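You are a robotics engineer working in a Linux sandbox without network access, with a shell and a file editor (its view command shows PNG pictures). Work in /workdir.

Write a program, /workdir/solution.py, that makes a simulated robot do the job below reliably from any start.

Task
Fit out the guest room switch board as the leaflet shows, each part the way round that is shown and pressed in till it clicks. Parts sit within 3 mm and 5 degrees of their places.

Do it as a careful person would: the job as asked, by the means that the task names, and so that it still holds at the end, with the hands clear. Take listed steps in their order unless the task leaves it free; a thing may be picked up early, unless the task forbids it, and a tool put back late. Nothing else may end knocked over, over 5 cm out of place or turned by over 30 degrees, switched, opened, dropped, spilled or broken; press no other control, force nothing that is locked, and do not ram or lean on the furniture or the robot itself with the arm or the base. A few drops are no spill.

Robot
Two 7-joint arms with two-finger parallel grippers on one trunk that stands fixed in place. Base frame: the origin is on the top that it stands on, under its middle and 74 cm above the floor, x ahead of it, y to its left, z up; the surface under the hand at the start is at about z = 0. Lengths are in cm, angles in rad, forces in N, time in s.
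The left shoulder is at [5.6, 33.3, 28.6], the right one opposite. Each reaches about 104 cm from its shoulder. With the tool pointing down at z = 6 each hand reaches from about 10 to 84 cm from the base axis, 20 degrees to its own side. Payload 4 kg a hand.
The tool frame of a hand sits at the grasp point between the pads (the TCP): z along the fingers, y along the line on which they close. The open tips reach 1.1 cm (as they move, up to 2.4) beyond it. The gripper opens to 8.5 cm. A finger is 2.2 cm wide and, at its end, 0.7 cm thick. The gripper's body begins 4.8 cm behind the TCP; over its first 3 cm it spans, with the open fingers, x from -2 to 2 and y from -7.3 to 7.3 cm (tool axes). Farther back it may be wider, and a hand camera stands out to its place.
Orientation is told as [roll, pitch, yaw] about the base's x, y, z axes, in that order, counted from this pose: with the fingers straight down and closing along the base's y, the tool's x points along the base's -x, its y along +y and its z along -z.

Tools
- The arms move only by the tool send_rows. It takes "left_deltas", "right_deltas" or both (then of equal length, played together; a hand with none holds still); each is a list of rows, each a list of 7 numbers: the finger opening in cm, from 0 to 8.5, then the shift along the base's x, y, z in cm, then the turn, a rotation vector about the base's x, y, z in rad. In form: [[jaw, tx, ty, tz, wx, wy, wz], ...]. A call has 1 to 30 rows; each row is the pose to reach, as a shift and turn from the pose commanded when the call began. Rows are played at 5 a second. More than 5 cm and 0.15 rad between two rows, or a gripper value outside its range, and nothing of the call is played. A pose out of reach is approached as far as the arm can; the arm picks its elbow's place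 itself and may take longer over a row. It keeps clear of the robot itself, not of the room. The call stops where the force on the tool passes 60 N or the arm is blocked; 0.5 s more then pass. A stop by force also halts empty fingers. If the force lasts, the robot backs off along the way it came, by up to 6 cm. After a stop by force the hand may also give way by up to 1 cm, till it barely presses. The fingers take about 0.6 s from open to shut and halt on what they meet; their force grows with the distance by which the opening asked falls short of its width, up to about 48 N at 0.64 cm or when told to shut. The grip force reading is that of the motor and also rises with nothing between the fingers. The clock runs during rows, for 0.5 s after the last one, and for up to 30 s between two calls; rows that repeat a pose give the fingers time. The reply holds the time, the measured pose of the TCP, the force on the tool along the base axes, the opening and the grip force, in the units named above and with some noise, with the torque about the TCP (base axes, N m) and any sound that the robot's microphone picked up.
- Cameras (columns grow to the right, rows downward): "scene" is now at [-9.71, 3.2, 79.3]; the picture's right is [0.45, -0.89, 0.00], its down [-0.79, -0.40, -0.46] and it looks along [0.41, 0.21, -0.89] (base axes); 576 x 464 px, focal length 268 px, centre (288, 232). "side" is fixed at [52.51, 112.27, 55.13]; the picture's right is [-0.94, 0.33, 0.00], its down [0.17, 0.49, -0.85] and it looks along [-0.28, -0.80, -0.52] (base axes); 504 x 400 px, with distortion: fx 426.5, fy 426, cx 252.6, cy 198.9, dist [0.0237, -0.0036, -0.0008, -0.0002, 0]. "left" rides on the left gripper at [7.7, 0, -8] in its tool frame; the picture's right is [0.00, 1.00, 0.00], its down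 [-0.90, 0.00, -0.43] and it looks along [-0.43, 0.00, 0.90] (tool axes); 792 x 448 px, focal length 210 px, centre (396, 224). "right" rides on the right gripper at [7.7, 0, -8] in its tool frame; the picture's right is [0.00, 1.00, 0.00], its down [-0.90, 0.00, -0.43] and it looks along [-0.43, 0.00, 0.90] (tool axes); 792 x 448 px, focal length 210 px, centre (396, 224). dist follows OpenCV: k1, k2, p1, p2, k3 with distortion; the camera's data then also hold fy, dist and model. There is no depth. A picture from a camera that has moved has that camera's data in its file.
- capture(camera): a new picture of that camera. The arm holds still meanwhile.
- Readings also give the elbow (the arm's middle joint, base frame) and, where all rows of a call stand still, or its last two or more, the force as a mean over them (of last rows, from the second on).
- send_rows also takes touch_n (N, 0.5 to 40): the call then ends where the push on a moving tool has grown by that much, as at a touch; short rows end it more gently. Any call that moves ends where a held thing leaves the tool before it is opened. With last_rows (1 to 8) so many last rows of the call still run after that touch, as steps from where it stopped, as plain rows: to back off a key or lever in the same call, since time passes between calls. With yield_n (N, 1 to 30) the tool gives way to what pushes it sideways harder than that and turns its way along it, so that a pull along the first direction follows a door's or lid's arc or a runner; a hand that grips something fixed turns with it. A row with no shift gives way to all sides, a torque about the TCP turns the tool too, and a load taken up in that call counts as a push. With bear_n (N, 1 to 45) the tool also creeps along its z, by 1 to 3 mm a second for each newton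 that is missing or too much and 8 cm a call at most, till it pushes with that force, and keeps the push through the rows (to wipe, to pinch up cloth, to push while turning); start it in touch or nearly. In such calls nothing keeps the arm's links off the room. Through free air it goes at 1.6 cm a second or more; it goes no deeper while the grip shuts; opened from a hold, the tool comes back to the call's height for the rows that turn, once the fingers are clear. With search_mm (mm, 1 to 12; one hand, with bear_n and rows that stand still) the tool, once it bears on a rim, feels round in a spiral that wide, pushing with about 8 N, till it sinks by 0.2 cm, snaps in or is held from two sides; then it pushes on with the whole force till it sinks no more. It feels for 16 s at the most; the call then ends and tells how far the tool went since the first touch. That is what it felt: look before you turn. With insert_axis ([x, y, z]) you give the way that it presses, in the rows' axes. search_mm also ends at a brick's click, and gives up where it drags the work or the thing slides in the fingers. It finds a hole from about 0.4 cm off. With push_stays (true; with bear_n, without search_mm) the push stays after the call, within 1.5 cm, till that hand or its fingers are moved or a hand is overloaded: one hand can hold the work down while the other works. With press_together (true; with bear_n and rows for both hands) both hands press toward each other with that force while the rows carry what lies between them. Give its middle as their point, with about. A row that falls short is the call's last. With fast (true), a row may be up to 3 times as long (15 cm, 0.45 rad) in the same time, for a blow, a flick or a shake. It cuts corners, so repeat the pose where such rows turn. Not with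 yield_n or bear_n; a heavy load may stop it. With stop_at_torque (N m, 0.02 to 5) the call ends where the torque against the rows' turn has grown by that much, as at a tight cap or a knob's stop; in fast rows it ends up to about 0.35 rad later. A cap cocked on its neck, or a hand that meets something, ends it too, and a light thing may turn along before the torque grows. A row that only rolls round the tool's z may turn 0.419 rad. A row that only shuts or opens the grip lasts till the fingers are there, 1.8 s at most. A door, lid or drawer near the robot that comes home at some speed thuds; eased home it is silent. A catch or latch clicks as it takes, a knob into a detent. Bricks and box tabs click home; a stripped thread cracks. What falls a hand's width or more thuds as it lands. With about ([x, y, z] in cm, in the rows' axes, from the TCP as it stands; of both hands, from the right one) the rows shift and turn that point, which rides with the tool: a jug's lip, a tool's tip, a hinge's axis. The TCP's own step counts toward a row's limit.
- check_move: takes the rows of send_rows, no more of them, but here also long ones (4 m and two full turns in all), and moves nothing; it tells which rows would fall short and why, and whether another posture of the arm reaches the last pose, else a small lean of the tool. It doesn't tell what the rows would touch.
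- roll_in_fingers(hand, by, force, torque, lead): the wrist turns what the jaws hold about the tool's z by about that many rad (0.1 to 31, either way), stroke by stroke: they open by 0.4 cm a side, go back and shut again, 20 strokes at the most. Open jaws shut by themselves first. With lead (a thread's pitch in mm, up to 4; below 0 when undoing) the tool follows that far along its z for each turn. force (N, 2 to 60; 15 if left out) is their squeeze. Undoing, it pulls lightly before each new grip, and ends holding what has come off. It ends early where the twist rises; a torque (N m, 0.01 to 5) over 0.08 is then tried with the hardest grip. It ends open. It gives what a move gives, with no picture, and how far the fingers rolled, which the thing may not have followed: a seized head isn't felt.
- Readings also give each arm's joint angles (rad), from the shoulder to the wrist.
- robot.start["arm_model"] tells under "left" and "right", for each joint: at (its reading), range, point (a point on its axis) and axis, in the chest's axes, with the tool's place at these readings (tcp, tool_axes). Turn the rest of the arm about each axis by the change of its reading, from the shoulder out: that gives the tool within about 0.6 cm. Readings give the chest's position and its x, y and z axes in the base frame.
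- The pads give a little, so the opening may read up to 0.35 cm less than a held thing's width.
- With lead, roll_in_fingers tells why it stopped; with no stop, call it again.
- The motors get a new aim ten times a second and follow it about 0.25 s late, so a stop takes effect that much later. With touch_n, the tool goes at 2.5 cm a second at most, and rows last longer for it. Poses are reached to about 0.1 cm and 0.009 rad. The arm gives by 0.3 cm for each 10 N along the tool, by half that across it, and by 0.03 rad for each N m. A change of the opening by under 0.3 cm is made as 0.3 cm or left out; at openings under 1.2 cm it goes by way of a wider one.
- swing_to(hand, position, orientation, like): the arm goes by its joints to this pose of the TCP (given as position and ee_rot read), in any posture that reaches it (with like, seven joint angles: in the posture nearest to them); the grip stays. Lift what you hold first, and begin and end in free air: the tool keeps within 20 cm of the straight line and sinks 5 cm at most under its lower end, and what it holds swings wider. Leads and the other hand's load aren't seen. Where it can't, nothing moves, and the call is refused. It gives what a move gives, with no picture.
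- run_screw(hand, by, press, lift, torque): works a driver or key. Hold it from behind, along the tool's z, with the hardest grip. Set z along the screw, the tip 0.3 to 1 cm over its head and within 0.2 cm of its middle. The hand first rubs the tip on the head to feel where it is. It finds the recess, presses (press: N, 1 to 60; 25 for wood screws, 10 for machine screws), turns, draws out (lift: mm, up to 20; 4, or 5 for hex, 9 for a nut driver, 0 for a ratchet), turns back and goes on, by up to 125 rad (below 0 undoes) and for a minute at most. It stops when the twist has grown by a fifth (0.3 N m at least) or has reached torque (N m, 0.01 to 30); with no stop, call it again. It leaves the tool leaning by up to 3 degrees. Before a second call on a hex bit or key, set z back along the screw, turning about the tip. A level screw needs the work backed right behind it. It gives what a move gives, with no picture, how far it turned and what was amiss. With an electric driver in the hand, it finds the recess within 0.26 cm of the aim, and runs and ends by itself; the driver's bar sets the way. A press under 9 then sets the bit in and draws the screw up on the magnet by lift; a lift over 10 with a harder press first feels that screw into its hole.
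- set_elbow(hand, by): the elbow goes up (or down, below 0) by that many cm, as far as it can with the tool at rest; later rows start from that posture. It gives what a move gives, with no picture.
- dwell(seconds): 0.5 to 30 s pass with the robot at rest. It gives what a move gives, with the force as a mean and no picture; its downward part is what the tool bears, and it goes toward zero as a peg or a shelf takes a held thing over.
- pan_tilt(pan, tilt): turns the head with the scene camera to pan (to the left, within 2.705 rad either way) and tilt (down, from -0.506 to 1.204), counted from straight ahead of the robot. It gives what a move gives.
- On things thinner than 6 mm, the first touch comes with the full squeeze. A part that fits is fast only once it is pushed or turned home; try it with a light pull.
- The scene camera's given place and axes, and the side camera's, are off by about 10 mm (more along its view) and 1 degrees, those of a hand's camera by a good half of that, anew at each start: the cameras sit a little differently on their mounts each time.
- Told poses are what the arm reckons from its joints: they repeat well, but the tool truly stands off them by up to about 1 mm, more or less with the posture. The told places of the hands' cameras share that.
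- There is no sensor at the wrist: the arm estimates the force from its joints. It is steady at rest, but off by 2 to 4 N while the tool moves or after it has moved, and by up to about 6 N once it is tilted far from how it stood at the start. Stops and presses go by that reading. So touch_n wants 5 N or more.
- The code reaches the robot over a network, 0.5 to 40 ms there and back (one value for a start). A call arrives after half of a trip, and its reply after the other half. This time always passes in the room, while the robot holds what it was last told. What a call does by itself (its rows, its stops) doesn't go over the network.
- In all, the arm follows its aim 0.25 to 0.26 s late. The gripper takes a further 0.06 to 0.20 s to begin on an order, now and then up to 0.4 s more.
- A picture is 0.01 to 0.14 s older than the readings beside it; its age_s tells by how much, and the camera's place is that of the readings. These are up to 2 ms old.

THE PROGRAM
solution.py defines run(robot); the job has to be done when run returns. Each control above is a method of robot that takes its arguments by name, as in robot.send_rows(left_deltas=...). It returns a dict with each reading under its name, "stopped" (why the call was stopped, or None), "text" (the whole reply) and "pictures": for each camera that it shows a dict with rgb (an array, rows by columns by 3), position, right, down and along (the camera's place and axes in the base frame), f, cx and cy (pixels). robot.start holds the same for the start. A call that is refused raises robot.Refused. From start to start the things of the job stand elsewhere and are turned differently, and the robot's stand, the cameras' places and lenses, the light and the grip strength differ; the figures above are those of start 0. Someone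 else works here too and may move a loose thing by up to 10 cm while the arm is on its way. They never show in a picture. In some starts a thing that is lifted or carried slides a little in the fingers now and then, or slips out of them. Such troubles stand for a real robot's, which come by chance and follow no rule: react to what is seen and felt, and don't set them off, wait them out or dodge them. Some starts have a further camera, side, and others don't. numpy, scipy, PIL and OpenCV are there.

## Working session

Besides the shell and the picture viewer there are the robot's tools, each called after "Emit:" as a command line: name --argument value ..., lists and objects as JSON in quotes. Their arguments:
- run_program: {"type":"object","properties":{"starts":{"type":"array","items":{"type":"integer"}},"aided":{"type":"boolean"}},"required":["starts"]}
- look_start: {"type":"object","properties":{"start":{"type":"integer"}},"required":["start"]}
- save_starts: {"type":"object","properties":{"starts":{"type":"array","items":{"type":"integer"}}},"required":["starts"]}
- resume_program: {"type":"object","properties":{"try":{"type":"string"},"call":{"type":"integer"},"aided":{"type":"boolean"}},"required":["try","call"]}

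Start 0 reads:
time: 0.0
left_position: [17.15, 66.21, 34.07]
left_ee_rot: [0.0, 0.0, -0.002]
left_ft_force: [0.0, -0.2, 0.1]
left_moment: [0.02, 0.0, 0.01]
left_opening: 8.52
left_finger_force: 0.0
left_joint angles: [-0.909, 0.093, 0.38, 1.66, -0.033, 1.396, -1.847]
left_elbow: [8.1, 36.59, 70.48]
right_position: [37.07, 6.54, 32.44]
right_ee_rot: [0.002, 0.0, -0.002]
right_ft_force: [0.1, -0.1, 0.0]
right_moment: [0.01, 0.0, 0.0]
right_opening: 8.52
right_finger_force: 0.0
right_joint angles: [0.911, 0.468, 0.017, 1.19, -0.009, 1.484, 2.244]
right_elbow: [18.0, -18.4, 66.11]
chest position: [-0.0, -0.0, 28.57]
chest axes: [[1.0, -0.0004, 0.0], [0.0004, 1.0, 0.0], [0.0, 0.0, 1.0]]
head pan, tilt: [0.469, 1.093]
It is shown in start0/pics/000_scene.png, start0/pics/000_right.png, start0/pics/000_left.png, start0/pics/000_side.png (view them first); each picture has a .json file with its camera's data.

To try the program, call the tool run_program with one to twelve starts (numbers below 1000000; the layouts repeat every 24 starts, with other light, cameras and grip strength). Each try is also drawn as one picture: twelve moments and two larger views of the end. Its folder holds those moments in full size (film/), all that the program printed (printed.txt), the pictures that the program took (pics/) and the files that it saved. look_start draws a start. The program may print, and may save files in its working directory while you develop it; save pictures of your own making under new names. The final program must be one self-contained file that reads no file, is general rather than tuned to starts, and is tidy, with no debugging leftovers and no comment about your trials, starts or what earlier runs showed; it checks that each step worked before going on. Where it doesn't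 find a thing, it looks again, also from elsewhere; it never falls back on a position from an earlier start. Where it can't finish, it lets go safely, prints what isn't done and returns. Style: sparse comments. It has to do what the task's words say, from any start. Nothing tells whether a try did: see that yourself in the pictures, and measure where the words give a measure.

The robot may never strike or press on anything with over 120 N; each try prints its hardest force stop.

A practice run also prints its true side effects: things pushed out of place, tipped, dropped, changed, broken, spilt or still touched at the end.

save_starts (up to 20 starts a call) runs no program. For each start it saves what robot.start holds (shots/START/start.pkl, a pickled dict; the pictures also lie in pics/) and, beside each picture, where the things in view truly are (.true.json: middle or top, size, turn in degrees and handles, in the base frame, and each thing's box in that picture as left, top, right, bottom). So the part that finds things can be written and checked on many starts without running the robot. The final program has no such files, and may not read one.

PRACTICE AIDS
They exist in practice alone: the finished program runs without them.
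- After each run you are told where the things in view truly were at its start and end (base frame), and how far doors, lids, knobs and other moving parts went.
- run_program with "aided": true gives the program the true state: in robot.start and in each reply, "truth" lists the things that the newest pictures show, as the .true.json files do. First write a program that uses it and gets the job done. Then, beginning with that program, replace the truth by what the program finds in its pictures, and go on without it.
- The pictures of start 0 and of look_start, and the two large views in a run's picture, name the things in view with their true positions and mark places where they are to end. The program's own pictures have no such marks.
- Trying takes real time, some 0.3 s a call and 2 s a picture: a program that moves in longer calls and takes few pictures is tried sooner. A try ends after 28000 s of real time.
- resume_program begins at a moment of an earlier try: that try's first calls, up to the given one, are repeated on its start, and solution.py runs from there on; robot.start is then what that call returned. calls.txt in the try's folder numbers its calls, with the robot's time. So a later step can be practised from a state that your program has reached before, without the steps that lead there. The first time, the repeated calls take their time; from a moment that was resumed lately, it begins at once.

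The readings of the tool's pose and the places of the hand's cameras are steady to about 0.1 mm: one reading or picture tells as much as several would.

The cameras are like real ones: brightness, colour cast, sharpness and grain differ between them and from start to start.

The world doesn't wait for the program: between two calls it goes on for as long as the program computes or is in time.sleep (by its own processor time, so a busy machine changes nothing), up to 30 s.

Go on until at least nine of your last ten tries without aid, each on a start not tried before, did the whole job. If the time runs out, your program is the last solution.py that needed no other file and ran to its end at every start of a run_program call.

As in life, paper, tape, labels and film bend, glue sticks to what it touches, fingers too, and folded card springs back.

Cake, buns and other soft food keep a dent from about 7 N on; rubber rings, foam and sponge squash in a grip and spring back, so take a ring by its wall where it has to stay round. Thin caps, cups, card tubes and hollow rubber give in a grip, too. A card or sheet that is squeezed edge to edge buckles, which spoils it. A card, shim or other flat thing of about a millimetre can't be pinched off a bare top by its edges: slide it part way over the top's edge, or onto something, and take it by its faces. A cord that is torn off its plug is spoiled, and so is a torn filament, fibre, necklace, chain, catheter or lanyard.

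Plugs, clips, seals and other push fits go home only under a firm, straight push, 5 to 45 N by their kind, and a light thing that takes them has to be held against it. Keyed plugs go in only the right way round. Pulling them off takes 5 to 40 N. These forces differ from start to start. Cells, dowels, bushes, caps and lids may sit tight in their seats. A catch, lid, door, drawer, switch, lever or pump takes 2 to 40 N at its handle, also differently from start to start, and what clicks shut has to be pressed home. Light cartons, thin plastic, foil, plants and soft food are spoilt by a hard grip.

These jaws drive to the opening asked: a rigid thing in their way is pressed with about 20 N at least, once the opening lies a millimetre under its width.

```bash
cd /workdir; ls -laR . | head -50; cat start0/pics/*.json; nproc; free -g; python3 -c "import cv2, numpy, scipy; print(cv2.__version__, numpy.__version__, scipy.__version__)"
```

```text
.:
total 16
drwxr-xr-x  4 agent agent 4096 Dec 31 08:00 .
drwxr-xr-x 22 root  root  4096 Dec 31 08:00 ..
drwxr-xr-x  2 agent agent 4096 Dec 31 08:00 pics
drwxr-xr-x  3 agent agent 4096 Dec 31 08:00 start0

./pics:
total 8
drwxr-xr-x 2 agent agent 4096 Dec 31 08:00 .
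drwxr-xr-x 4 agent agent 4096 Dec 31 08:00 ..

./start0:
total 12
drwxr-xr-x 3 agent agent 4096 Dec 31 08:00 .
drwxr-xr-x 4 agent agent 4096 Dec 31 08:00 ..
drwxr-xr-x 2 agent agent 4096 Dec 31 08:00 pics

./start0/pics:
total 1792
drwxr-xr-x 2 agent agent   4096 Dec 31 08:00 .
drwxr-xr-x 3 agent agent   4096 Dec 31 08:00 ..
-rw-r--r-- 1 agent agent    191 Jan  1  1970 000_left.json
-rw-r--r-- 1 agent agent 502072 Jan  1  1970 000_left.png
-rw-r--r-- 1 agent agent    190 Jan  1  1970 000_right.json
-rw-r--r-- 1 agent agent 540710 Jan  1  1970 000_right.png
-rw-r--r-- 1 agent agent    191 Jan  1  1970 000_scene.json
-rw-r--r-- 1 agent agent 424504 Jan  1  1970 000_scene.png
-rw-r--r-- 1 agent agent    275 Jan  1  1970 000_side.json
-rw-r--r-- 1 agent agent 333726 Jan  1  1970 000_side.png
{"position": [9.44, 66.12, 42.09], "right": [0.0005, 1.0, 0.0013], "down": [0.9026, -0.0011, 0.4304], "along": [0.4304, 0.0009, -0.9026], "f": 210.4, "cx": 396.0, "cy": 224.0, "age_s": 0.038}{"position": [29.47, 6.52, 40.4], "right": [0.0011, 1.0, 0.0018], "down": [0.9026, -0.0018, 0.4304], "along": [0.4304, 0.0011, -0.9026], "f": 210.4, "cx": 396.0, "cy": 224.0, "age_s": 0.034}{"position": [-9.71, 3.2, 79.3], "right": [0.4524, -0.8918, 0.0], "down": [-0.792, -0.4017, -0.4597], "along": [0.4099, 0.2079, -0.8881], "f": 267.7, "cx": 288.0, "cy": 232.0, "age_s": 0.029}{"position": [52.51, 112.27, 55.13], "right": [-0.9432, 0.3322, 0.0], "down": [0.1734, 0.4924, -0.8529], "along": [-0.2833, -0.8045, -0.522], "f": 426.5, "cx": 252.6, "cy": 198.9, "fy": 426.0, "dist": [0.0237, -0.0036, -0.0008, -0.0002, 0], "model": "radial", "age_s": 0.044}2
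               total        used        free      shared  buff/cache   available
Mem:               3           0           3           0           0           3
Swap:              0           0           0
4.12.0 2.3.5 1.16.1
```

View /workdir/start0/pics/000_scene.png

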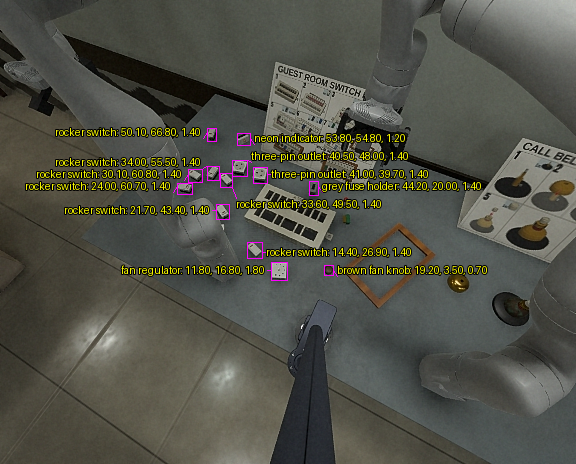

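View /workdir/start0/pics/000_right.png

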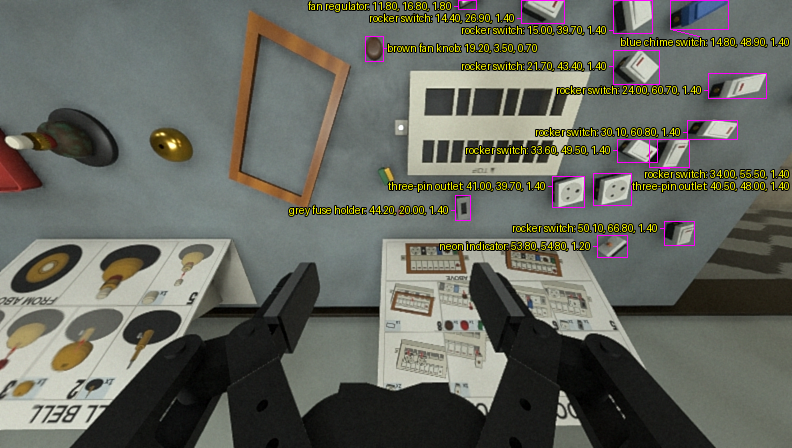

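View /workdir/start0/pics/000_left.png

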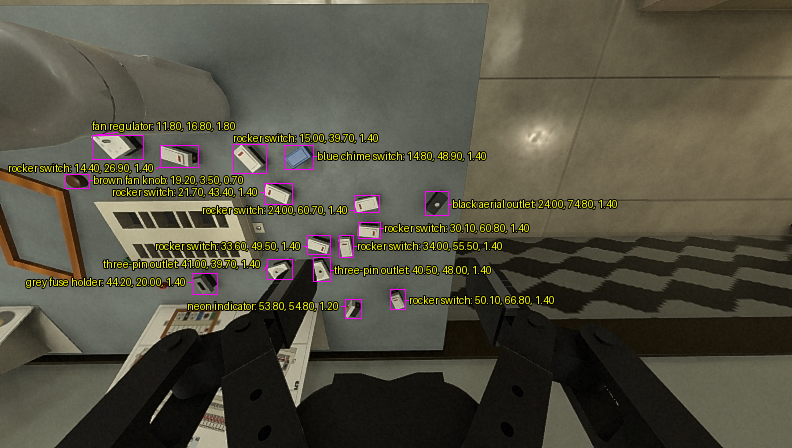

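View /workdir/start0/pics/000_side.png

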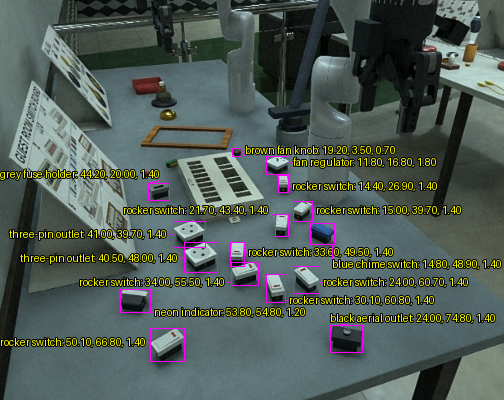

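Emit:
save_starts --starts '[0,1,2,3,4,5,6,7,8,9,10,11,12,13,14,15,16,17,18,19]'

```text
shots/0: start.pkl, pics/000_scene.true.json, pics/000_right.true.json, pics/000_left.true.json, pics/000_side.true.json
shots/1: start.pkl, pics/000_scene.true.json, pics/000_right.true.json, pics/000_left.true.json, pics/000_side.true.json
shots/2: start.pkl, pics/000_scene.true.json, pics/000_right.true.json, pics/000_left.true.json, pics/000_side.true.json
shots/3: start.pkl, pics/000_scene.true.json, pics/000_right.true.json, pics/000_left.true.json, pics/000_side.true.json
shots/4: start.pkl, pics/000_scene.true.json, pics/000_right.true.json, pics/000_left.true.json, pics/000_side.true.json
shots/5: start.pkl, pics/000_scene.true.json, pics/000_right.true.json, pics/000_left.true.json, pics/000_side.true.json
shots/6: start.pkl, pics/000_scene.true.json, pics/000_right.true.json, pics/000_left.true.json, pics/000_side.true.json
shots/7: start.pkl, pics/000_scene.true.json, pics/000_right.true.json, pics/000_left.true.json, pics/000_side.true.json
shots/8: start.pkl, pics/000_scene.true.json, pics/000_right.true.json, pics/000_left.true.json, pics/000_side.true.json
shots/9: start.pkl, pics/000_scene.true.json, pics/000_right.true.json, pics/000_left.true.json, pics/000_side.true.json
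shots/10: start.pkl, pics/000_scene.true.json, pics/000_right.true.json, pics/000_left.true.json, pics/000_side.true.json
shots/11: start.pkl, pics/000_scene.true.json, pics/000_right.true.json, pics/000_left.true.json, pics/000_side.true.json
shots/12: start.pkl, pics/000_scene.true.json, pics/000_right.true.json, pics/000_left.true.json, pics/000_side.true.json
shots/13: start.pkl, pics/000_scene.true.json, pics/000_right.true.json, pics/000_left.true.json, pics/000_side.true.json
shots/14: start.pkl, pics/000_scene.true.json, pics/000_right.true.json, pics/000_left.true.json, pics/000_side.true.json
shots/15: start.pkl, pics/000_scene.true.json, pics/000_right.true.json, pics/000_left.true.json, pics/000_side.true.json
shots/16: start.pkl, pics/000_scene.true.json, pics/000_right.true.json, pics/000_left.true.json, pics/000_side.true.json
shots/17: start.pkl, pics/000_scene.true.json, pics/000_right.true.json, pics/000_left.true.json, pics/000_side.true.json
shots/18: start.pkl, pics/000_scene.true.json, pics/000_right.true.json, pics/000_left.true.json, pics/000_side.true.json
shots/19: start.pkl, pics/000_scene.true.json, pics/000_right.true.json, pics/000_left.true.json, pics/000_side.true.json
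```

Emit:
save_starts --starts '[20,21,22,23]'

```text
shots/20: start.pkl, pics/000_scene.true.json, pics/000_right.true.json, pics/000_left.true.json, pics/000_side.true.json
shots/21: start.pkl, pics/000_scene.true.json, pics/000_right.true.json, pics/000_left.true.json, pics/000_side.true.json
shots/22: start.pkl, pics/000_scene.true.json, pics/000_right.true.json, pics/000_left.true.json, pics/000_side.true.json
shots/23: start.pkl, pics/000_scene.true.json, pics/000_right.true.json, pics/000_left.true.json, pics/000_side.true.json
```

```bash
cd /workdir; ls shots/0 shots/0/pics; cat shots/0/pics/000_right.true.json; echo; python3 -c "
import pickle
d=pickle.load(open('shots/0/start.pkl','rb'))
for k,v in d.items():
    if k=='pictures':
        for c,p in v.items(): print(c,{a:(b if a!='rgb' else b.shape) for a,b in p.items()})
    else: print(k,repr(v))
"; pip list 2>/dev/null; which gcc g++ cc clang
```

```text
shots/0:
pics
start.pkl

shots/0/pics:
000_left.json
000_left.png
000_left.true.json
000_right.json
000_right.png
000_right.true.json
000_scene.json
000_scene.png
000_scene.true.json
000_side.json
000_side.png
000_side.true.json
{"time_s": 0.0, "things": [{"name": "neon indicator", "centre": [53.8, 54.8, 1.2], "size": [2.4, 4.5, 3.4], "yaw": 61.0, "tilt": 82, "foot_top_z": [-0.3, 2.6], "box": [597, 235, 627, 257]}, {"name": "rocker switch", "centre": [24.0, 60.7, 1.4], "size": [2.4, 4.5, 2.8], "yaw": -168.0, "tilt": 0, "foot_top_z": [0.0, 2.8], "box": [708, 73, 766, 98]}, {"name": "rocker switch", "centre": [15.0, 39.7, 1.4], "size": [2.4, 4.5, 2.8], "yaw": 124.0, "tilt": 0, "foot_top_z": [0.0, 2.8], "box": [613, 0, 652, 33]}, {"name": "rocker switch", "centre": [30.1, 60.8, 1.4], "size": [2.4, 4.5, 2.8], "yaw": -7.0, "tilt": 0, "foot_top_z": [0.0, 2.8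], "box": [687, 120, 737, 139]}, {"name": "rocker switch", "centre": [14.4, 26.9, 1.4], "size": [2.4, 4.5, 2.8], "yaw": -19.0, "tilt": 0, "foot_top_z": [0.0, 2.8], "box": [521, 0, 564, 23]}, {"name": "rocker switch", "centre": [33.6, 49.5, 1.4], "size": [2.4, 4.5, 2.8], "yaw": -22.0, "tilt": 0, "foot_top_z": [0.0, 2.8], "box": [617, 139, 657, 162]}, {"name": "rocker switch", "centre": [34.0, 55.5, 1.4], "size": [2.4, 4.5, 2.8], "yaw": 94.0, "tilt": 0, "foot_top_z": [0.0, 2.8], "box": [649, 139, 689, 167]}, {"name": "rocker switch", "centre": [50.1, 66.8, 1.4], "size": [2.4, 4.5, 2.8], "yaw": 111.0, "tilt": 0, "foot_top_z": [0.0, 2.8], "box": [664, 221, 694, 245]}, {"name": "rocker switch", "centre": [21.7, 43.4, 1.4], "size": [2.4, 4.5, 2.8], "yaw": 152.0, "tilt": 0, "foot_top_z": [0.0, 2.8], "box": [613, 50, 659, 84]}, {"name": "grey fuse holder", "centre": [44.2, 20.0, 1.4], "size": [2.4, 4.5, 2.8], "yaw": 101.0, "tilt": 0, "foot_top_z": [0.0, 2.8], "box": [455, 195, 470, 220]}, {"name": "fan regulator", "centre": [11.8, 16.8, 1.8], "size": [4.8, 4.5, 3.6], "yaw": -156.0, "tilt": 0, "foot_top_z": [0.0, 3.7], "box": [458, 0, 476, 9]}, {"name": "blue chime switch", "centre": [14.8, 48.9, 1.4], "size": [2.4, 4.5, 2.8], "yaw": -150.0, "tilt": 0, "foot_top_z": [0.0, 2.8], "box": [670, 0, 728, 29]}, {"name": "three-pin outlet", "centre": [40.5, 48.0, 1.4], "size": [4.8, 4.5, 2.8], "yaw": 16.0, "tilt": 0, "foot_top_z": [0.0, 2.8], "box": [593, 173, 631, 205]}, {"name": "black aerial outlet", "centre": [24.0, 74.8, 1.4], "size": [2.4, 4.5, 2.8], "yaw": -124.0, "tilt": 0, "foot_top_z": [0.0, 2.8]}, {"name": "three-pin outlet", "centre": [41.0, 39.7, 1.4], "size": [4.8, 4.5, 2.8], "yaw": 18.0, "tilt": 0, "foot_top_z": [0.0, 2.8], "box": [552, 176, 584, 207]}, {"name": "brown fan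 knob", "centre": [19.2, 3.5, 0.7], "size": [2.6, 2.6, 1.4], "yaw": 99.0, "tilt": 0, "foot_top_z": [0.0, 1.4], "box": [365, 36, 383, 61]}]}
stopped None
text 'time: 0.0\nleft_position: [17.15, 66.21, 34.07]\nleft_ee_rot: [0.0, 0.0, -0.002]\nleft_ft_force: [0.0, -0.2, 0.1]\nleft_moment: [0.02, 0.0, 0.01]\nleft_opening: 8.52\nleft_finger_force: 0.0\nleft_joint angles: [-0.909, 0.093, 0.38, 1.66, -0.033, 1.396, -1.847]\nleft_elbow: [8.1, 36.59, 70.48]\nright_position: [37.07, 6.54, 32.44]\nright_ee_rot: [0.002, 0.0, -0.002]\nright_ft_force: [0.1, -0.1, 0.0]\nright_moment: [0.01, 0.0, 0.0]\nright_opening: 8.52\nright_finger_force: 0.0\nright_joint angles: [0.911, 0.468, 0.017, 1.19, -0.009, 1.484, 2.244]\nright_elbow: [18.0, -18.4, 66.11]\nchest position: [-0.0, -0.0, 28.57]\nchest axes: [[1.0, -0.0004, 0.0], [0.0004, 1.0, 0.0], [0.0, 0.0, 1.0]]\nhead pan, tilt: [0.469, 1.093]'
time 0.0
left_position [17.15, 66.21, 34.07]
left_ee_rot [0.0, 0.0, -0.002]
left_ft_force [0.0, -0.2, 0.1]
left_moment [0.02, 0.0, 0.01]
left_opening 8.52
left_finger_force 0.0
left_joint angles [-0.909, 0.093, 0.38, 1.66, -0.033, 1.396, -1.847]
left_elbow [8.1, 36.59, 70.48]
right_position [37.07, 6.54, 32.44]
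right_ee_rot [0.002, 0.0, -0.002]
right_ft_force [0.1, -0.1, 0.0]
right_moment [0.01, 0.0, 0.0]
right_opening 8.52
right_finger_force 0.0
right_joint angles [0.911, 0.468, 0.017, 1.19, -0.009, 1.484, 2.244]
right_elbow [18.0, -18.4, 66.11]
chest position [-0.0, -0.0, 28.57]
chest axes [[1.0, -0.0004, 0.0], [0.0004, 1.0, 0.0], [0.0, 0.0, 1.0]]
head pan, tilt [0.469, 1.093]
scene {'position': array([-9.71,  3.2 , 79.3 ]), 'right': array([ 0.4524, -0.8918,  0.    ]), 'down': array([-0.792 , -0.4017, -0.4597]), 'along': array([ 0.4099,  0.2079, -0.8881]), 'f': 267.7, 'cx': 288.0, 'cy': 232.0, 'age_s': 0.029, 'rgb': (464, 576, 3)}
right {'position': array([29.47,  6.52, 40.4 ]), 'right': array([0.0011, 1.    , 0.0018]), 'down': array([ 0.9026, -0.0018,  0.4304]), 'along': array([ 0.4304,  0.0011, -0.9026]), 'f': 210.4, 'cx': 396.0, 'cy': 224.0, 'age_s': 0.034, 'rgb': (448, 792, 3)}
left {'position': array([ 9.44, 66.12, 42.09]), 'right': array([5.0e-04, 1.0e+00, 1.3e-03]), 'down': array([ 0.9026, -0.0011,  0.4304]), 'along': array([ 4.304e-01,  9.000e-04, -9.026e-01]), 'f': 210.4, 'cx': 396.0, 'cy': 224.0, 'age_s': 0.038, 'rgb': (448, 792, 3)}
side {'position': array([ 52.51, 112.27,  55.13]), 'right': array([-0.9432,  0.3322,  0.    ]), 'down': array([ 0.1734,  0.4924, -0.8529]), 'along': array([-0.2833, -0.8045, -0.522 ]), 'f': 426.5, 'cx': 252.6, 'cy': 198.9, 'fy': 426.0, 'dist': array([ 0.0237, -0.0036, -0.0008, -0.0002,  0.    ]), 'model': 'radial', 'age_s': 0.044, 'rgb': (400, 504, 3)}
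arm_model {'left': {'at': [-0.91001, 0.0918, 0.37996, 1.65911, -0.03386, 1.39679, -1.84656], 'range': [[-3.05433, 3.05433], [-2.19911, 2.19911], [-3.05433, 3.05433], [0.03491, 2.53073], [-3.05433, 3.05433], [-2.04204, 2.04204], [-3.05433, 3.05433]], 'point': [[6.0, 33.0, -12.83], [5.58, 33.33, 0.0], [6.26, 35.24, 20.95], [8.05, 36.59, 41.88], [14.26, 56.16, 38.26], [17.13, 66.2, 36.43], [17.13, 66.2, 19.69]], 'axis': [[0.0, 0.0, -1.0], [-0.7895, 0.6137, 0.0], [0.0563, 0.0724, 0.9958], [-0.9599, 0.2783, 0.034], [0.2687, 0.9476, -0.1726], [-0.962, 0.2729, 0.0007], [-0.0006, 0.0007, -1.0]], 'slides': [False, False, False, False, False, False, False], 'tcp': [17.13, 66.21, 5.48], 'tool_axes': [[-1.0, 0.0007, 0.0006], [0.0007, 1.0, 0.0007], [-0.0006, 0.0007, -1.0]]}, 'right': {'at': [0.91141, 0.46722, 0.0171, 1.19049, -0.00908, 1.48353, 2.24502], 'range': [[-3.05433, 3.05433], [-2.19911, 2.19911], [-3.05433, 3.05433], [0.03491, 2.53073], [-3.05433, 3.05433], [-2.04204, 2.04204], [-3.05433, 3.05433]], 'point': [[6.0, -33.0, -12.83], [6.42, -33.33, 0.0], [12.73, -26.23, 18.79], [18.04, -18.34, 37.57], [30.52, -1.74, 35.75], [37.11, 6.51, 34.83], [37.08, 6.54, 18.09]], 'axis': [[0.0, 0.0, 1.0], [-0.7904, 0.6126, 0.0], [-0.2759, -0.356, -0.8928], [-0.7809, 0.6246, -0.0077], [-0.6228, -0.7776, 0.0868], [-0.7805, 0.6252, 0.0013], [0.0008, -0.0011, 1.0]], 'slides': [False, False, False, False, False, False, False], 'tcp': [37.07, 6.56, 3.88], 'tool_axes': [[-1.0, 0.0012, 0.0008], [0.0012, 1.0, 0.0011], [-0.0008, 0.0011, -1.0]]}}which: no gcc in (/usr/local/sbin:/usr/local/bin:/usr/sbin:/usr/bin:/sbin:/bin)
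which: no g++ in (/usr/local/sbin:/usr/local/bin:/usr/sbin:/usr/bin:/sbin:/bin)
which: no cc in (/usr/local/sbin:/usr/local/bin:/usr/sbin:/usr/bin:/sbin:/bin)
which: no clang in (/usr/local/sbin:/usr/local/bin:/usr/sbin:/usr/bin:/sbin:/bin)
```

```bash
cd /workdir; python3 --version; python3 -c "
import pkgutil
print([m.name for m in pkgutil.iter_modules() if 'site-packages' in str(m.module_finder)])"
cat > tr.py <<'E'
import json,glob,pickle,collections
def truth(s):
    T={}
    for f in glob.glob(f'/workdir/shots/{s}/pics/*.true.json'):
        for t in json.load(open(f))['things']:
            k=(t['name'],tuple(t.get('centre',t.get('top',[0]))))
            T[k]=t
    return sorted(T.values(),key=lambda t:t['name'])
if __name__=='__main__':
  for s in range(24):
    T=truth(s)
    d=pickle.load(open(f'shots/{s}/start.pkl','rb'))
    print(s,dict(collections.Counter(t['name'] for t in T)))
    print('   tilted',[(t['name'],t['tilt']) for t in T if t.get('tilt',0)>3], 'x',min(t['centre'][0] for t in T),max(t['centre'][0] for t in T),'y',min(t['centre'][1] for t in T),max(t['centre'][1] for t in T), d['left_position'],d['right_position'],d['head pan, tilt'])
E
python3 tr.py
```

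```text
Python 3.13.15
['OpenGL', 'PIL', 'absl', 'etils', 'fsspec', 'glfw', 'importlib_resources', 'mujoco', 'numpy', 'scipy', 'typing_extensions', 'zipp']
0 {'black aerial outlet': 1, 'blue chime switch': 1, 'brown fan knob': 1, 'fan regulator': 1, 'grey fuse holder': 1, 'neon indicator': 1, 'rocker switch': 8, 'three-pin outlet': 2}
   tilted [('neon indicator', 82)] x 11.8 53.8 y 3.5 74.8 [17.15, 66.21, 34.07] [37.07, 6.54, 32.44] [0.469, 1.093]
1 {'black aerial outlet': 1, 'blue chime switch': 1, 'brown fan knob': 1, 'fan regulator': 1, 'grey fuse holder': 1, 'neon indicator': 1, 'rocker switch': 8, 'three-pin outlet': 2}
   tilted [('neon indicator', 82)] x 7.5 47.4 y 24.3 69.8 [16.82, 66.25, 35.6] [37.13, 6.23, 34.37] [0.632, 1.025]
2 {'black aerial outlet': 1, 'blue chime switch': 1, 'brown fan knob': 1, 'fan regulator': 1, 'grey fuse holder': 1, 'neon indicator': 1, 'rocker switch': 8, 'three-pin outlet': 2}
   tilted [('neon indicator', 82)] x 12.5 50.3 y 4.1 70.0 [42.23, 62.3, 27.54] [37.01, 6.5, 22.95] [0.396, 1.093]
3 {'black aerial outlet': 1, 'blue chime switch': 1, 'brown fan knob': 1, 'fan regulator': 1, 'grey fuse holder': 1, 'neon indicator': 1, 'rocker switch': 8, 'three-pin outlet': 2}
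   tilted [('neon indicator', 82)] x 5.8 51.1 y 19.1 76.7 [20.79, 78.15, 30.44] [37.41, 4.19, 35.9] [0.447, 1.159]
4 {'black aerial outlet': 1, 'blue chime switch': 1, 'brown fan knob': 1, 'fan regulator': 1, 'grey fuse holder': 1, 'neon indicator': 1, 'rocker switch': 8, 'three-pin outlet': 2}
   tilted [('neon indicator', 82)] x 6.5 50.2 y 24.3 78.9 [16.86, 66.31, 32.56] [37.18, 6.3, 26.29] [0.497, 1.03]
5 {'black aerial outlet': 1, 'blue chime switch': 1, 'brown fan knob': 1, 'fan regulator': 1, 'grey fuse holder': 1, 'neon indicator': 1, 'rocker switch': 8, 'three-pin outlet': 2}
   tilted [('neon indicator', 82)] x 1.9 49.7 y 1.1 61.6 [45.02, 54.82, 30.58] [37.6, 2.51, 33.94] [0.344, 1.091]
6 {'black aerial outlet': 1, 'blue chime switch': 1, 'brown fan knob': 1, 'fan regulator': 1, 'grey fuse holder': 1, 'neon indicator': 1, 'rocker switch': 8, 'three-pin outlet': 2}
   tilted [('neon indicator', 82)] x 7.4 52.9 y 4.4 63.3 [43.72, 44.98, 28.17] [45.27, 8.38, 27.11] [0.487, 1.143]
7 {'black aerial outlet': 1, 'blue chime switch': 1, 'brown fan knob': 1, 'fan regulator': 1, 'grey fuse holder': 1, 'neon indicator': 1, 'rocker switch': 8, 'three-pin outlet': 2}
   tilted [('neon indicator', 82)] x 9.2 50.1 y 3.7 71.1 [39.12, 49.74, 35.05] [37.44, 3.3, 28.09] [0.422, 1.023]
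8 {'black aerial outlet': 1, 'blue chime switch': 1, 'brown fan knob': 1, 'fan regulator': 1, 'grey fuse holder': 1, 'neon indicator': 1, 'rocker switch': 8, 'three-pin outlet': 2}
   tilted [('neon indicator', 82)] x 14.4 52.6 y 6.7 68.4 [42.94, 61.76, 28.62] [37.49, 3.46, 33.97] [0.265, 0.991]
9 {'black aerial outlet': 1, 'blue chime switch': 1, 'brown fan knob': 1, 'fan regulator': 1, 'grey fuse holder': 1, 'neon indicator': 1, 'rocker switch': 8, 'three-pin outlet': 2}
   tilted [('neon indicator', 82)] x 7.6 46.8 y 25.8 80.5 [6.26, 67.75, 31.54] [37.55, 0.81, 27.58] [0.581, 1.068]
10 {'black aerial outlet': 1, 'blue chime switch': 1, 'brown fan knob': 1, 'fan regulator': 1, 'grey fuse holder': 1, 'neon indicator': 1, 'rocker switch': 8, 'three-pin outlet': 2}
   tilted [('neon indicator', 82)] x 7.7 49.2 y 2.5 80.6 [6.79, 80.5, 27.6] [45.11, 8.94, 28.0] [0.641, 1.124]
11 {'black aerial outlet': 1, 'blue chime switch': 1, 'brown fan knob': 1, 'fan regulator': 1, 'grey fuse holder': 1, 'neon indicator': 1, 'rocker switch': 8, 'three-pin outlet': 2}
   tilted [('neon indicator', 82)] x 3.7 51.2 y 20.5 85.5 [7.1, 80.53, 27.99] [37.54, 1.6, 35.51] [0.564, 1.101]
12 {'black aerial outlet': 1, 'blue chime switch': 1, 'brown fan knob': 1, 'fan regulator': 1, 'grey fuse holder': 1, 'neon indicator': 1, 'rocker switch': 8, 'three-pin outlet': 2}
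   tilted [('neon indicator', 82)] x 10.7 56.7 y 13.0 76.5 [16.98, 66.25, 34.99] [37.6, 0.67, 27.53] [0.485, 1.025]
13 {'black aerial outlet': 1, 'blue chime switch': 1, 'brown fan knob': 1, 'fan regulator': 1, 'grey fuse holder': 1, 'neon indicator': 1, 'rocker switch': 8, 'three-pin outlet': 2}
   tilted [('neon indicator', 82)] x 3.9 52.9 y 6.7 67.9 [6.21, 67.65, 31.42] [37.57, 1.65, 31.99] [0.492, 1.049]
14 {'black aerial outlet': 1, 'blue chime switch': 1, 'brown fan knob': 1, 'fan regulator': 1, 'grey fuse holder': 1, 'neon indicator': 1, 'rocker switch': 8, 'three-pin outlet': 2}
   tilted [('neon indicator', 82)] x 11.0 56.0 y 14.6 69.1 [45.56, 59.87, 28.09] [37.37, 4.44, 31.51] [0.283, 1.058]
15 {'black aerial outlet': 1, 'blue chime switch': 1, 'brown fan knob': 1, 'fan regulator': 1, 'grey fuse holder': 1, 'neon indicator': 1, 'rocker switch': 8, 'three-pin outlet': 2}
   tilted [('neon indicator', 82)] x -1.2 48.7 y 34.9 87.7 [6.21, 67.61, 35.74] [37.2, 5.61, 27.41] [0.654, 1.094]
16 {'black aerial outlet': 1, 'blue chime switch': 1, 'brown fan knob': 1, 'fan regulator': 1, 'grey fuse holder': 1, 'neon indicator': 1, 'rocker switch': 8, 'three-pin outlet': 2}
   tilted [('neon indicator', 82)] x 5.0 49.1 y 14.9 78.3 [34.22, 52.53, 35.79] [37.42, 3.39, 28.51] [0.552, 1.021]
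17 {'black aerial outlet': 1, 'blue chime switch': 1, 'brown fan knob': 1, 'fan regulator': 1, 'grey fuse holder': 1, 'neon indicator': 1, 'rocker switch': 8, 'three-pin outlet': 2}
   tilted [('neon indicator', 82)] x 3.2 52.1 y 15.8 74.7 [20.86, 78.22, 26.96] [37.51, 3.25, 35.92] [0.623, 1.023]
18 {'black aerial outlet': 1, 'blue chime switch': 1, 'brown fan knob': 1, 'fan regulator': 1, 'grey fuse holder': 1, 'neon indicator': 1, 'rocker switch': 8, 'three-pin outlet': 2}
   tilted [('neon indicator', 82)] x 6.4 52.5 y 10.4 82.3 [6.81, 80.53, 26.89] [37.04, 6.96, 35.46] [0.478, 0.925]
19 {'black aerial outlet': 1, 'blue chime switch': 1, 'brown fan knob': 1, 'fan regulator': 1, 'grey fuse holder': 1, 'neon indicator': 1, 'rocker switch': 8, 'three-pin outlet': 2}
   tilted [('neon indicator', 82)] x 7.9 48.0 y 16.3 79.1 [43.28, 61.57, 28.3] [37.57, 2.17, 30.11] [0.456, 1.011]
20 {'black aerial outlet': 1, 'blue chime switch': 1, 'brown fan knob': 1, 'fan regulator': 1, 'grey fuse holder': 1, 'neon indicator': 1, 'rocker switch': 8, 'three-pin outlet': 2}
   tilted [('neon indicator', 82)] x 2.0 49.6 y 7.0 81.4 [20.67, 78.08, 28.17] [37.6, 0.0, 25.23] [0.548, 1.089]
21 {'black aerial outlet': 1, 'blue chime switch': 1, 'brown fan knob': 1, 'fan regulator': 1, 'grey fuse holder': 1, 'neon indicator': 1, 'rocker switch': 8, 'three-pin outlet': 2}
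   tilted [('neon indicator', 82)] x 12.1 55.0 y 5.0 74.4 [45.6, 56.38, 27.81] [37.12, 6.16, 33.77] [0.555, 1.023]
22 {'black aerial outlet': 1, 'blue chime switch': 1, 'brown fan knob': 1, 'fan regulator': 1, 'grey fuse holder': 1, 'neon indicator': 1, 'red lens': 1, 'rocker switch': 7, 'three-pin outlet': 2}
   tilted [('neon indicator', 82)] x 3.8 45.4 y -3.3 61.4 [40.65, 47.76, 33.17] [37.31, 4.51, 34.33] [0.325, 1.114]
23 {'black aerial outlet': 1, 'blue chime switch': 1, 'brown fan knob': 1, 'fan regulator': 1, 'grey fuse holder': 1, 'neon indicator': 1, 'rocker switch': 8, 'three-pin outlet': 2}
   tilted [('neon indicator', 82)] x 10.9 52.3 y 3.0 63.2 [43.64, 45.01, 33.2] [37.32, 4.97, 34.26] [0.436, 1.035]
```

```bash
cd /workdir; mkdir -p v; python3 -c "
import cv2,numpy as np
for k in range(2):
  ims=[cv2.imread(f'shots/{s}/pics/000_scene.png') for s in range(12*k,12*k+12)]
  for i,im in enumerate(ims): cv2.putText(im,str(12*k+i),(5,25),0,1,(0,255,255),2)
  cv2.imwrite(f'v/sc{k}.png',np.vstack([np.hstack([im[:380] for im in ims[i*3:i*3+3]]) for i in range(4)]))
"
```

```text
(no output)
```

View /workdir/v/sc0.png

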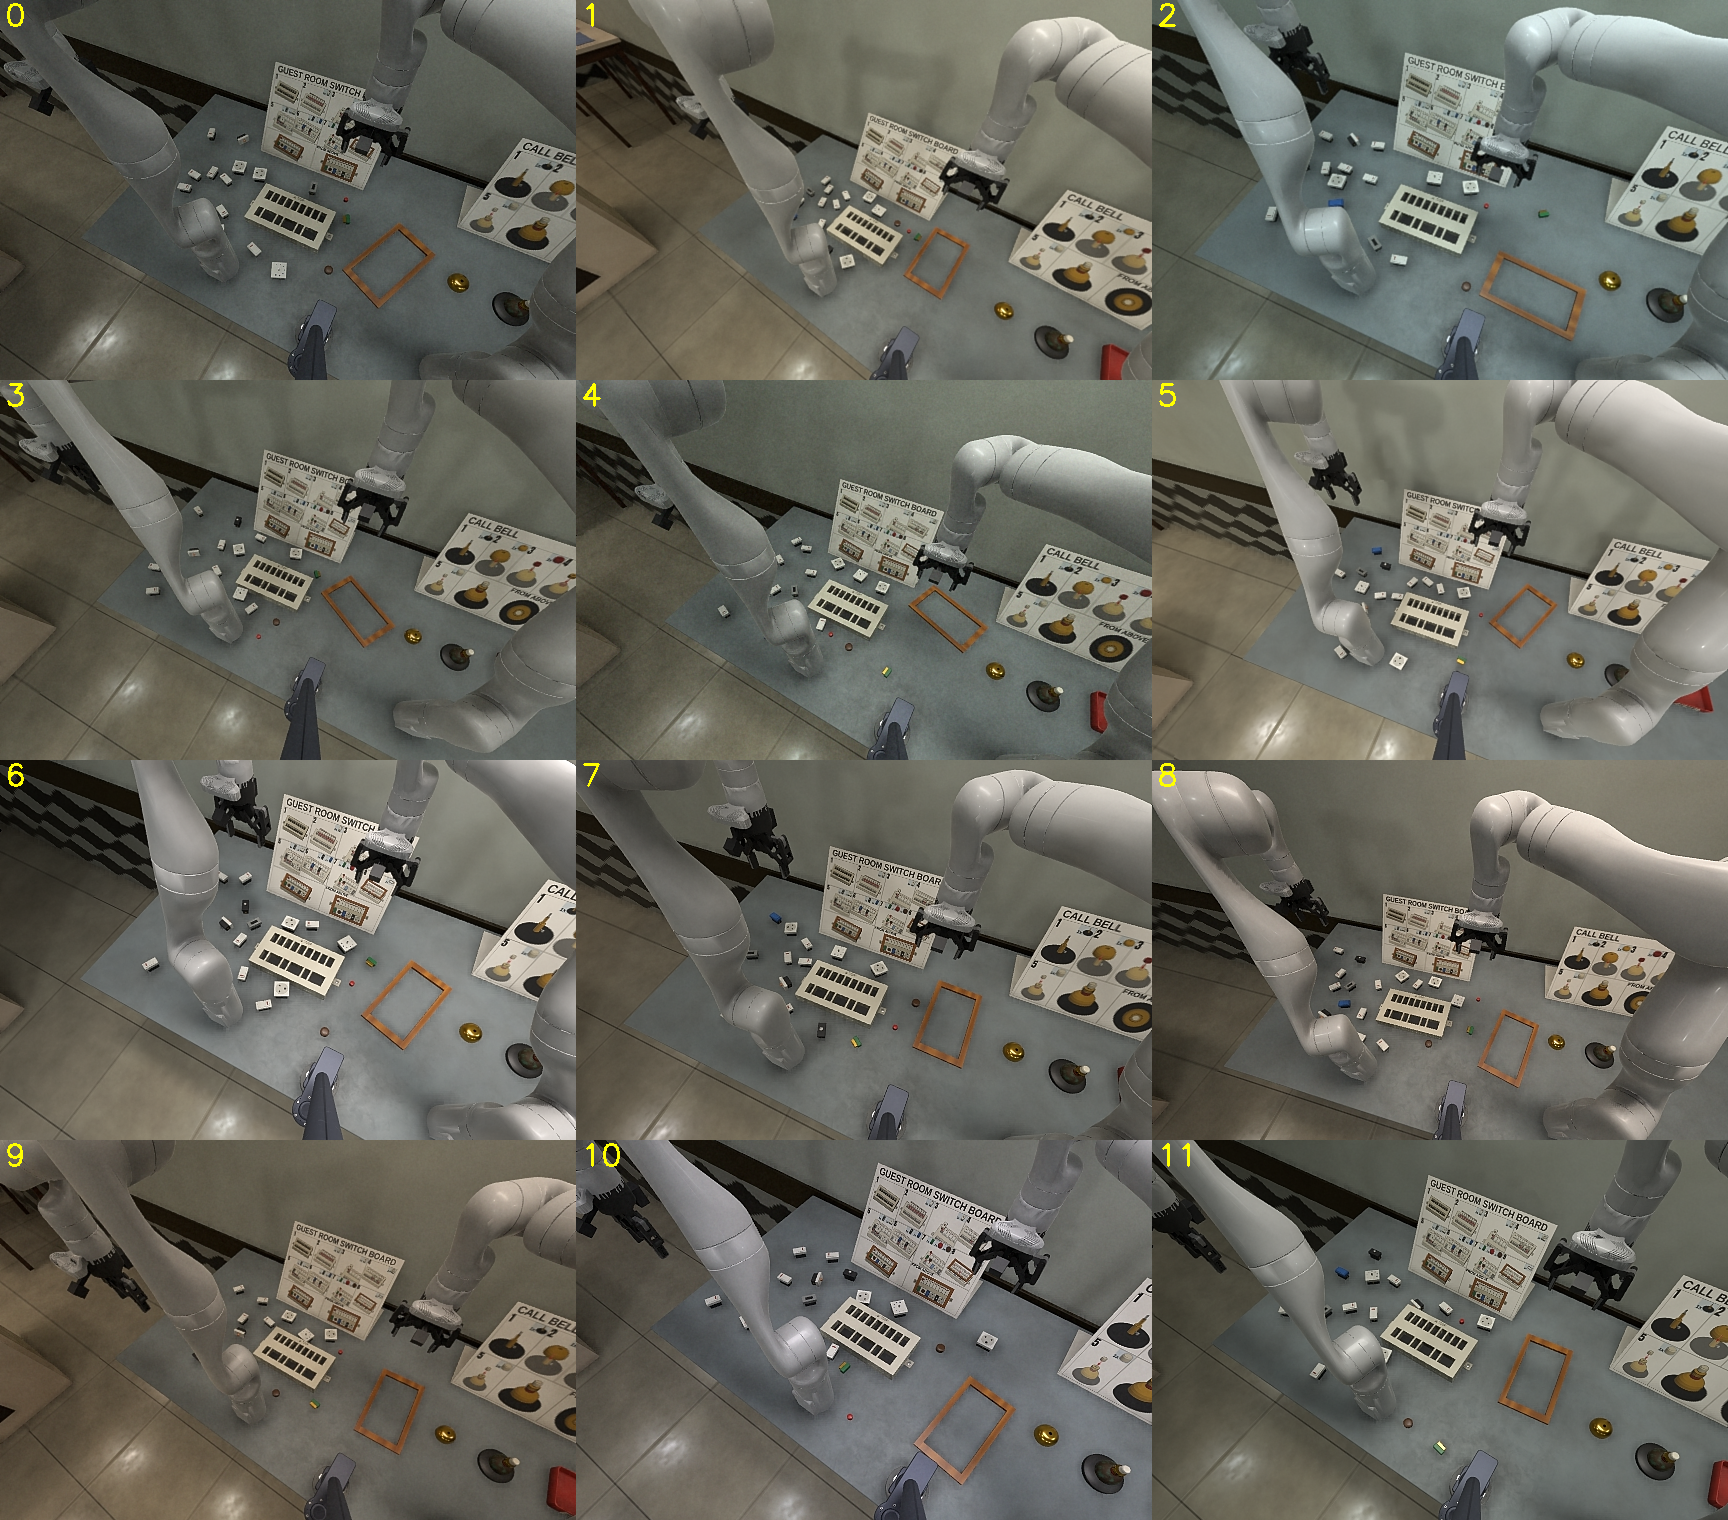

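```bash
cd /workdir; cat > xlib.py <<'E'
import numpy as np, cv2, pickle, os
from scipy.spatial.transform import Rotation as Rot
R0=np.diag([-1.,1,-1])
def ori(roll=0,pitch=0,yaw=0): return Rot.from_euler('xyz',[roll,pitch,yaw]).as_matrix()@R0
class X:
    def __init__(s,robot):
        s.r=robot; s.last=robot.start; s.jaw={h:min(8.5,robot.start[h+'_opening']) for h in('left','right')}; s.n=0
    def pose(s,h): return np.array(s.last[h+'_position']),ori(*s.last[h+'_ee_rot'])
    def move(s,h,p=None,R=None,jaw=None,step=4.,astep=.14,hold=0,**kw):
        p0,Ra=s.pose(h)
        p=p0 if p is None else np.array(p,float); R=Ra if R is None else R
        if jaw is not None: s.jaw[h]=jaw
        w=Rot.from_matrix(R@Ra.T).as_rotvec()
        n=int(max(1,np.ceil(np.linalg.norm(p-p0)/step),np.ceil(np.linalg.norm(w)/astep)))
        m=min(n,30-hold)
        rows=[[s.jaw[h],*((p-p0)*i/n),*(w*i/n)] for i in range(1,m+1)]
        rows+= [rows[-1]]*hold
        s.last=s.r.send_rows(**{h+'_deltas':[[float(v) for v in r] for r in rows]},**kw)
        if s.last['stopped']: print('STOP',s.last['stopped'])
        if m<n and not s.last['stopped']: return s.move(h,p,R,None,step,astep,hold,**kw)
        return s.last
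    def snap(s,cam,name):
        r=s.r.capture(camera=cam)
        d=dict(r['pictures'][cam]); d['state']={k:v for k,v in s.last.items() if k not in('pictures',)}; d['truth']=r.get('truth')
        pickle.dump(d,open(name+'.pkl','wb'))
        return r
E
cat > x1.py <<'E'
def run(robot):
    x=X(robot)
    print(os.getcwd(), os.path.exists('/workdir/xlib.py'), os.cpu_count())
    print([a for a in dir(robot) if not a.startswith('_')])
    r=x.move('right',[35,-25,32]); print(r['text'], list(r['pictures']), [k for k in r])
    r=x.move('left',[38,45,30]); 
    k=0
    for z,xx in ((24,50),(14,46)):
        for y in ((32,22,12) if z==24 else (12,22,32)):
            r=x.move('left',[xx,y,z],ori(0,-0.5 if z==24 else -0.35,0)); print(r['left_position'],r['left_ee_rot'],r['left_joint angles'])
            r=x.snap('left',f'l{k}'); k+=1
    print(r['text'])
    for p in ([36,28,20],[36,28,8],[36,20,7],[36,36,7],[42,12,6]):
        r=x.move('left',p,ori()); print(r['left_position'],r['left_ee_rot'],r['left_joint angles'])
        r=x.snap('left',f'l{k}'); k+=1
        print(r.get('truth'))
E
cat xlib.py x1.py > solution.py
```

```text
(no output)
```

Emit:
run_program --starts '[0]' --aided true

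```text
start 0: the program ran to its end; ended at 24 s after 24 calls; force stops 0; side effects: none; picture: runs/003_start0/film.png
truly, at the start (base frame, cm): neon indicator middle [53.8, 54.8, 1.2], turned 61.0 degrees; rocker switch middle [24.0, 60.7, 1.4], turned -168.0 degrees; rocker switch middle [15.0, 39.7, 1.4], turned 124.0 degrees; rocker switch middle [30.1, 60.8, 1.4], turned -7.0 degrees; rocker switch middle [14.4, 26.9, 1.4], turned -19.0 degrees; rocker switch middle [33.6, 49.5, 1.4], turned -22.0 degrees; rocker switch middle [34.0, 55.5, 1.4], turned 94.0 degrees; rocker switch middle [50.1, 66.8, 1.4], turned 111.0 degrees; rocker switch middle [21.7, 43.4, 1.4], turned 152.0 degrees; grey fuse holder middle [44.2, 20.0, 1.4], turned 101.0 degrees; fan regulator middle [11.8, 16.8, 1.8], turned -156.0 degrees; blue chime switch middle [14.8, 48.9, 1.4], turned -150.0 degrees; three-pin outlet middle [40.5, 48.0, 1.4], turned 16.0 degrees; black aerial outlet middle [24.0, 74.8, 1.4], turned -124.0 degrees; three-pin outlet middle [41.0, 39.7, 1.4], turned 18.0 degrees; brown fan knob middle [19.2, 3.5, 0.7], turned 99.0 degrees
truly, at the end (base frame, cm): neon indicator middle [53.8, 54.8, 1.2], turned 61.0 degrees; rocker switch middle [24.0, 60.7, 1.4], turned -168.0 degrees; rocker switch middle [15.0, 39.7, 1.4], turned 124.0 degrees; rocker switch middle [30.1, 60.8, 1.4], turned -7.0 degrees; rocker switch middle [14.4, 26.9, 1.4], turned -19.0 degrees; rocker switch middle [33.6, 49.5, 1.4], turned -22.0 degrees; rocker switch middle [34.0, 55.5, 1.4], turned 94.0 degrees; rocker switch middle [50.1, 66.8, 1.4], turned 111.0 degrees; rocker switch middle [21.7, 43.4, 1.4], turned 152.0 degrees; grey fuse holder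 middle [44.2, 20.0, 1.4], turned 101.0 degrees; fan regulator middle [11.8, 16.8, 1.8], turned -156.0 degrees; blue chime switch middle [14.8, 48.9, 1.4], turned -150.0 degrees; three-pin outlet middle [40.5, 48.0, 1.4], turned 16.0 degrees; black aerial outlet middle [24.0, 74.8, 1.4], turned -124.0 degrees; three-pin outlet middle [41.0, 39.7, 1.4], turned 18.0 degrees; brown fan knob middle [19.2, 3.5, 0.7], turned 99.0 degrees
.0, 2.8]}, {'name': 'three-pin outlet', 'centre': [41.0, 39.7, 1.4], 'size': [4.8, 4.5, 2.8], 'yaw': 18.0, 'tilt': 0, 'foot_top_z': [0.0, 2.8]}, {'name': 'brown fan knob', 'centre': [19.2, 3.5, 0.7], 'size': [2.6, 2.6, 1.4], 'yaw': 99.0, 'tilt': 0, 'foot_top_z': [0.0, 1.4]}]
[41.92, 11.97, 5.97] [0.002, 0.0, 0.003] [1.218, 0.871, 1.1, 1.967, -0.976, 0.967, -2.763]
[{'name': 'neon indicator', 'centre': [53.8, 54.8, 1.2], 'size': [2.4, 4.5, 3.4], 'yaw': 61.0, 'tilt': 82, 'foot_top_z': [-0.3, 2.6]}, {'name': 'rocker switch', 'centre': [24.0, 60.7, 1.4], 'size': [2.4, 4.5, 2.8], 'yaw': -168.0, 'tilt': 0, 'foot_top_z': [0.0, 2.8]}, {'name': 'rocker switch', 'centre': [15.0, 39.7, 1.4], 'size': [2.4, 4.5, 2.8], 'yaw': 124.0, 'tilt': 0, 'foot_top_z': [0.0, 2.8]}, {'name': 'rocker switch', 'centre': [30.1, 60.8, 1.4], 'size': [2.4, 4.5, 2.8], 'yaw': -7.0, 'tilt': 0, 'foot_top_z': [0.0, 2.8]}, {'name': 'rocker switch', 'centre': [14.4, 26.9, 1.4], 'size': [2.4, 4.5, 2.8], 'yaw': -19.0, 'tilt': 0, 'foot_top_z': [0.0, 2.8]}, {'name': 'rocker switch', 'centre': [33.6, 49.5, 1.4], 'size': [2.4, 4.5, 2.8], 'yaw': -22.0, 'tilt': 0, 'foot_top_z': [0.0, 2.8]}, {'name': 'rocker switch', 'centre': [34.0, 55.5, 1.4], 'size': [2.4, 4.5, 2.8], 'yaw': 94.0, 'tilt': 0, 'foot_top_z': [0.0, 2.8]}, {'name': 'rocker switch', 'centre': [50.1, 66.8, 1.4], 'size': [2.4, 4.5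, 2.8], 'yaw': 111.0, 'tilt': 0, 'foot_top_z': [0.0, 2.8]}, {'name': 'rocker switch', 'centre': [21.7, 43.4, 1.4], 'size': [2.4, 4.5, 2.8], 'yaw': 152.0, 'tilt': 0, 'foot_top_z': [0.0, 2.8]}, {'name': 'grey fuse holder', 'centre': [44.2, 20.0, 1.4], 'size': [2.4, 4.5, 2.8], 'yaw': 101.0, 'tilt': 0, 'foot_top_z': [0.0, 2.8]}, {'name': 'fan regulator', 'centre': [11.8, 16.8, 1.8], 'size': [4.8, 4.5, 3.6], 'yaw': -156.0, 'tilt': 0, 'foot_top_z': [0.0, 3.7]}, {'name': 'blue chime switch', 'centre': [14.8, 48.9, 1.4], 'size': [2.4, 4.5, 2.8], 'yaw': -150.0, 'tilt': 0, 'foot_top_z': [0.0, 2.8]}, {'name': 'three-pin outlet', 'centre': [40.5, 48.0, 1.4], 'size': [4.8, 4.5, 2.8], 'yaw': 16.0, 'tilt': 0, 'foot_top_z': [0.0, 2.8]}, {'name': 'black aerial outlet', 'centre': [24.0, 74.8, 1.4], 'size': [2.4, 4.5, 2.8], 'yaw': -124.0, 'tilt': 0, 'foot_top_z': [0.0, 2.8]}, {'name': 'three-pin outlet', 'centre': [41.0, 39.7, 1.4], 'size': [4.8, 4.5, 2.8], 'yaw': 18.0, 'tilt': 0, 'foot_top_z': [0.0, 2.8]}, {'name': 'brown fan knob', 'centre': [19.2, 3.5, 0.7], 'size': [2.6, 2.6, 1.4], 'yaw': 99.0, 'tilt': 0, 'foot_top_z': [0.0, 1.4]}]
```

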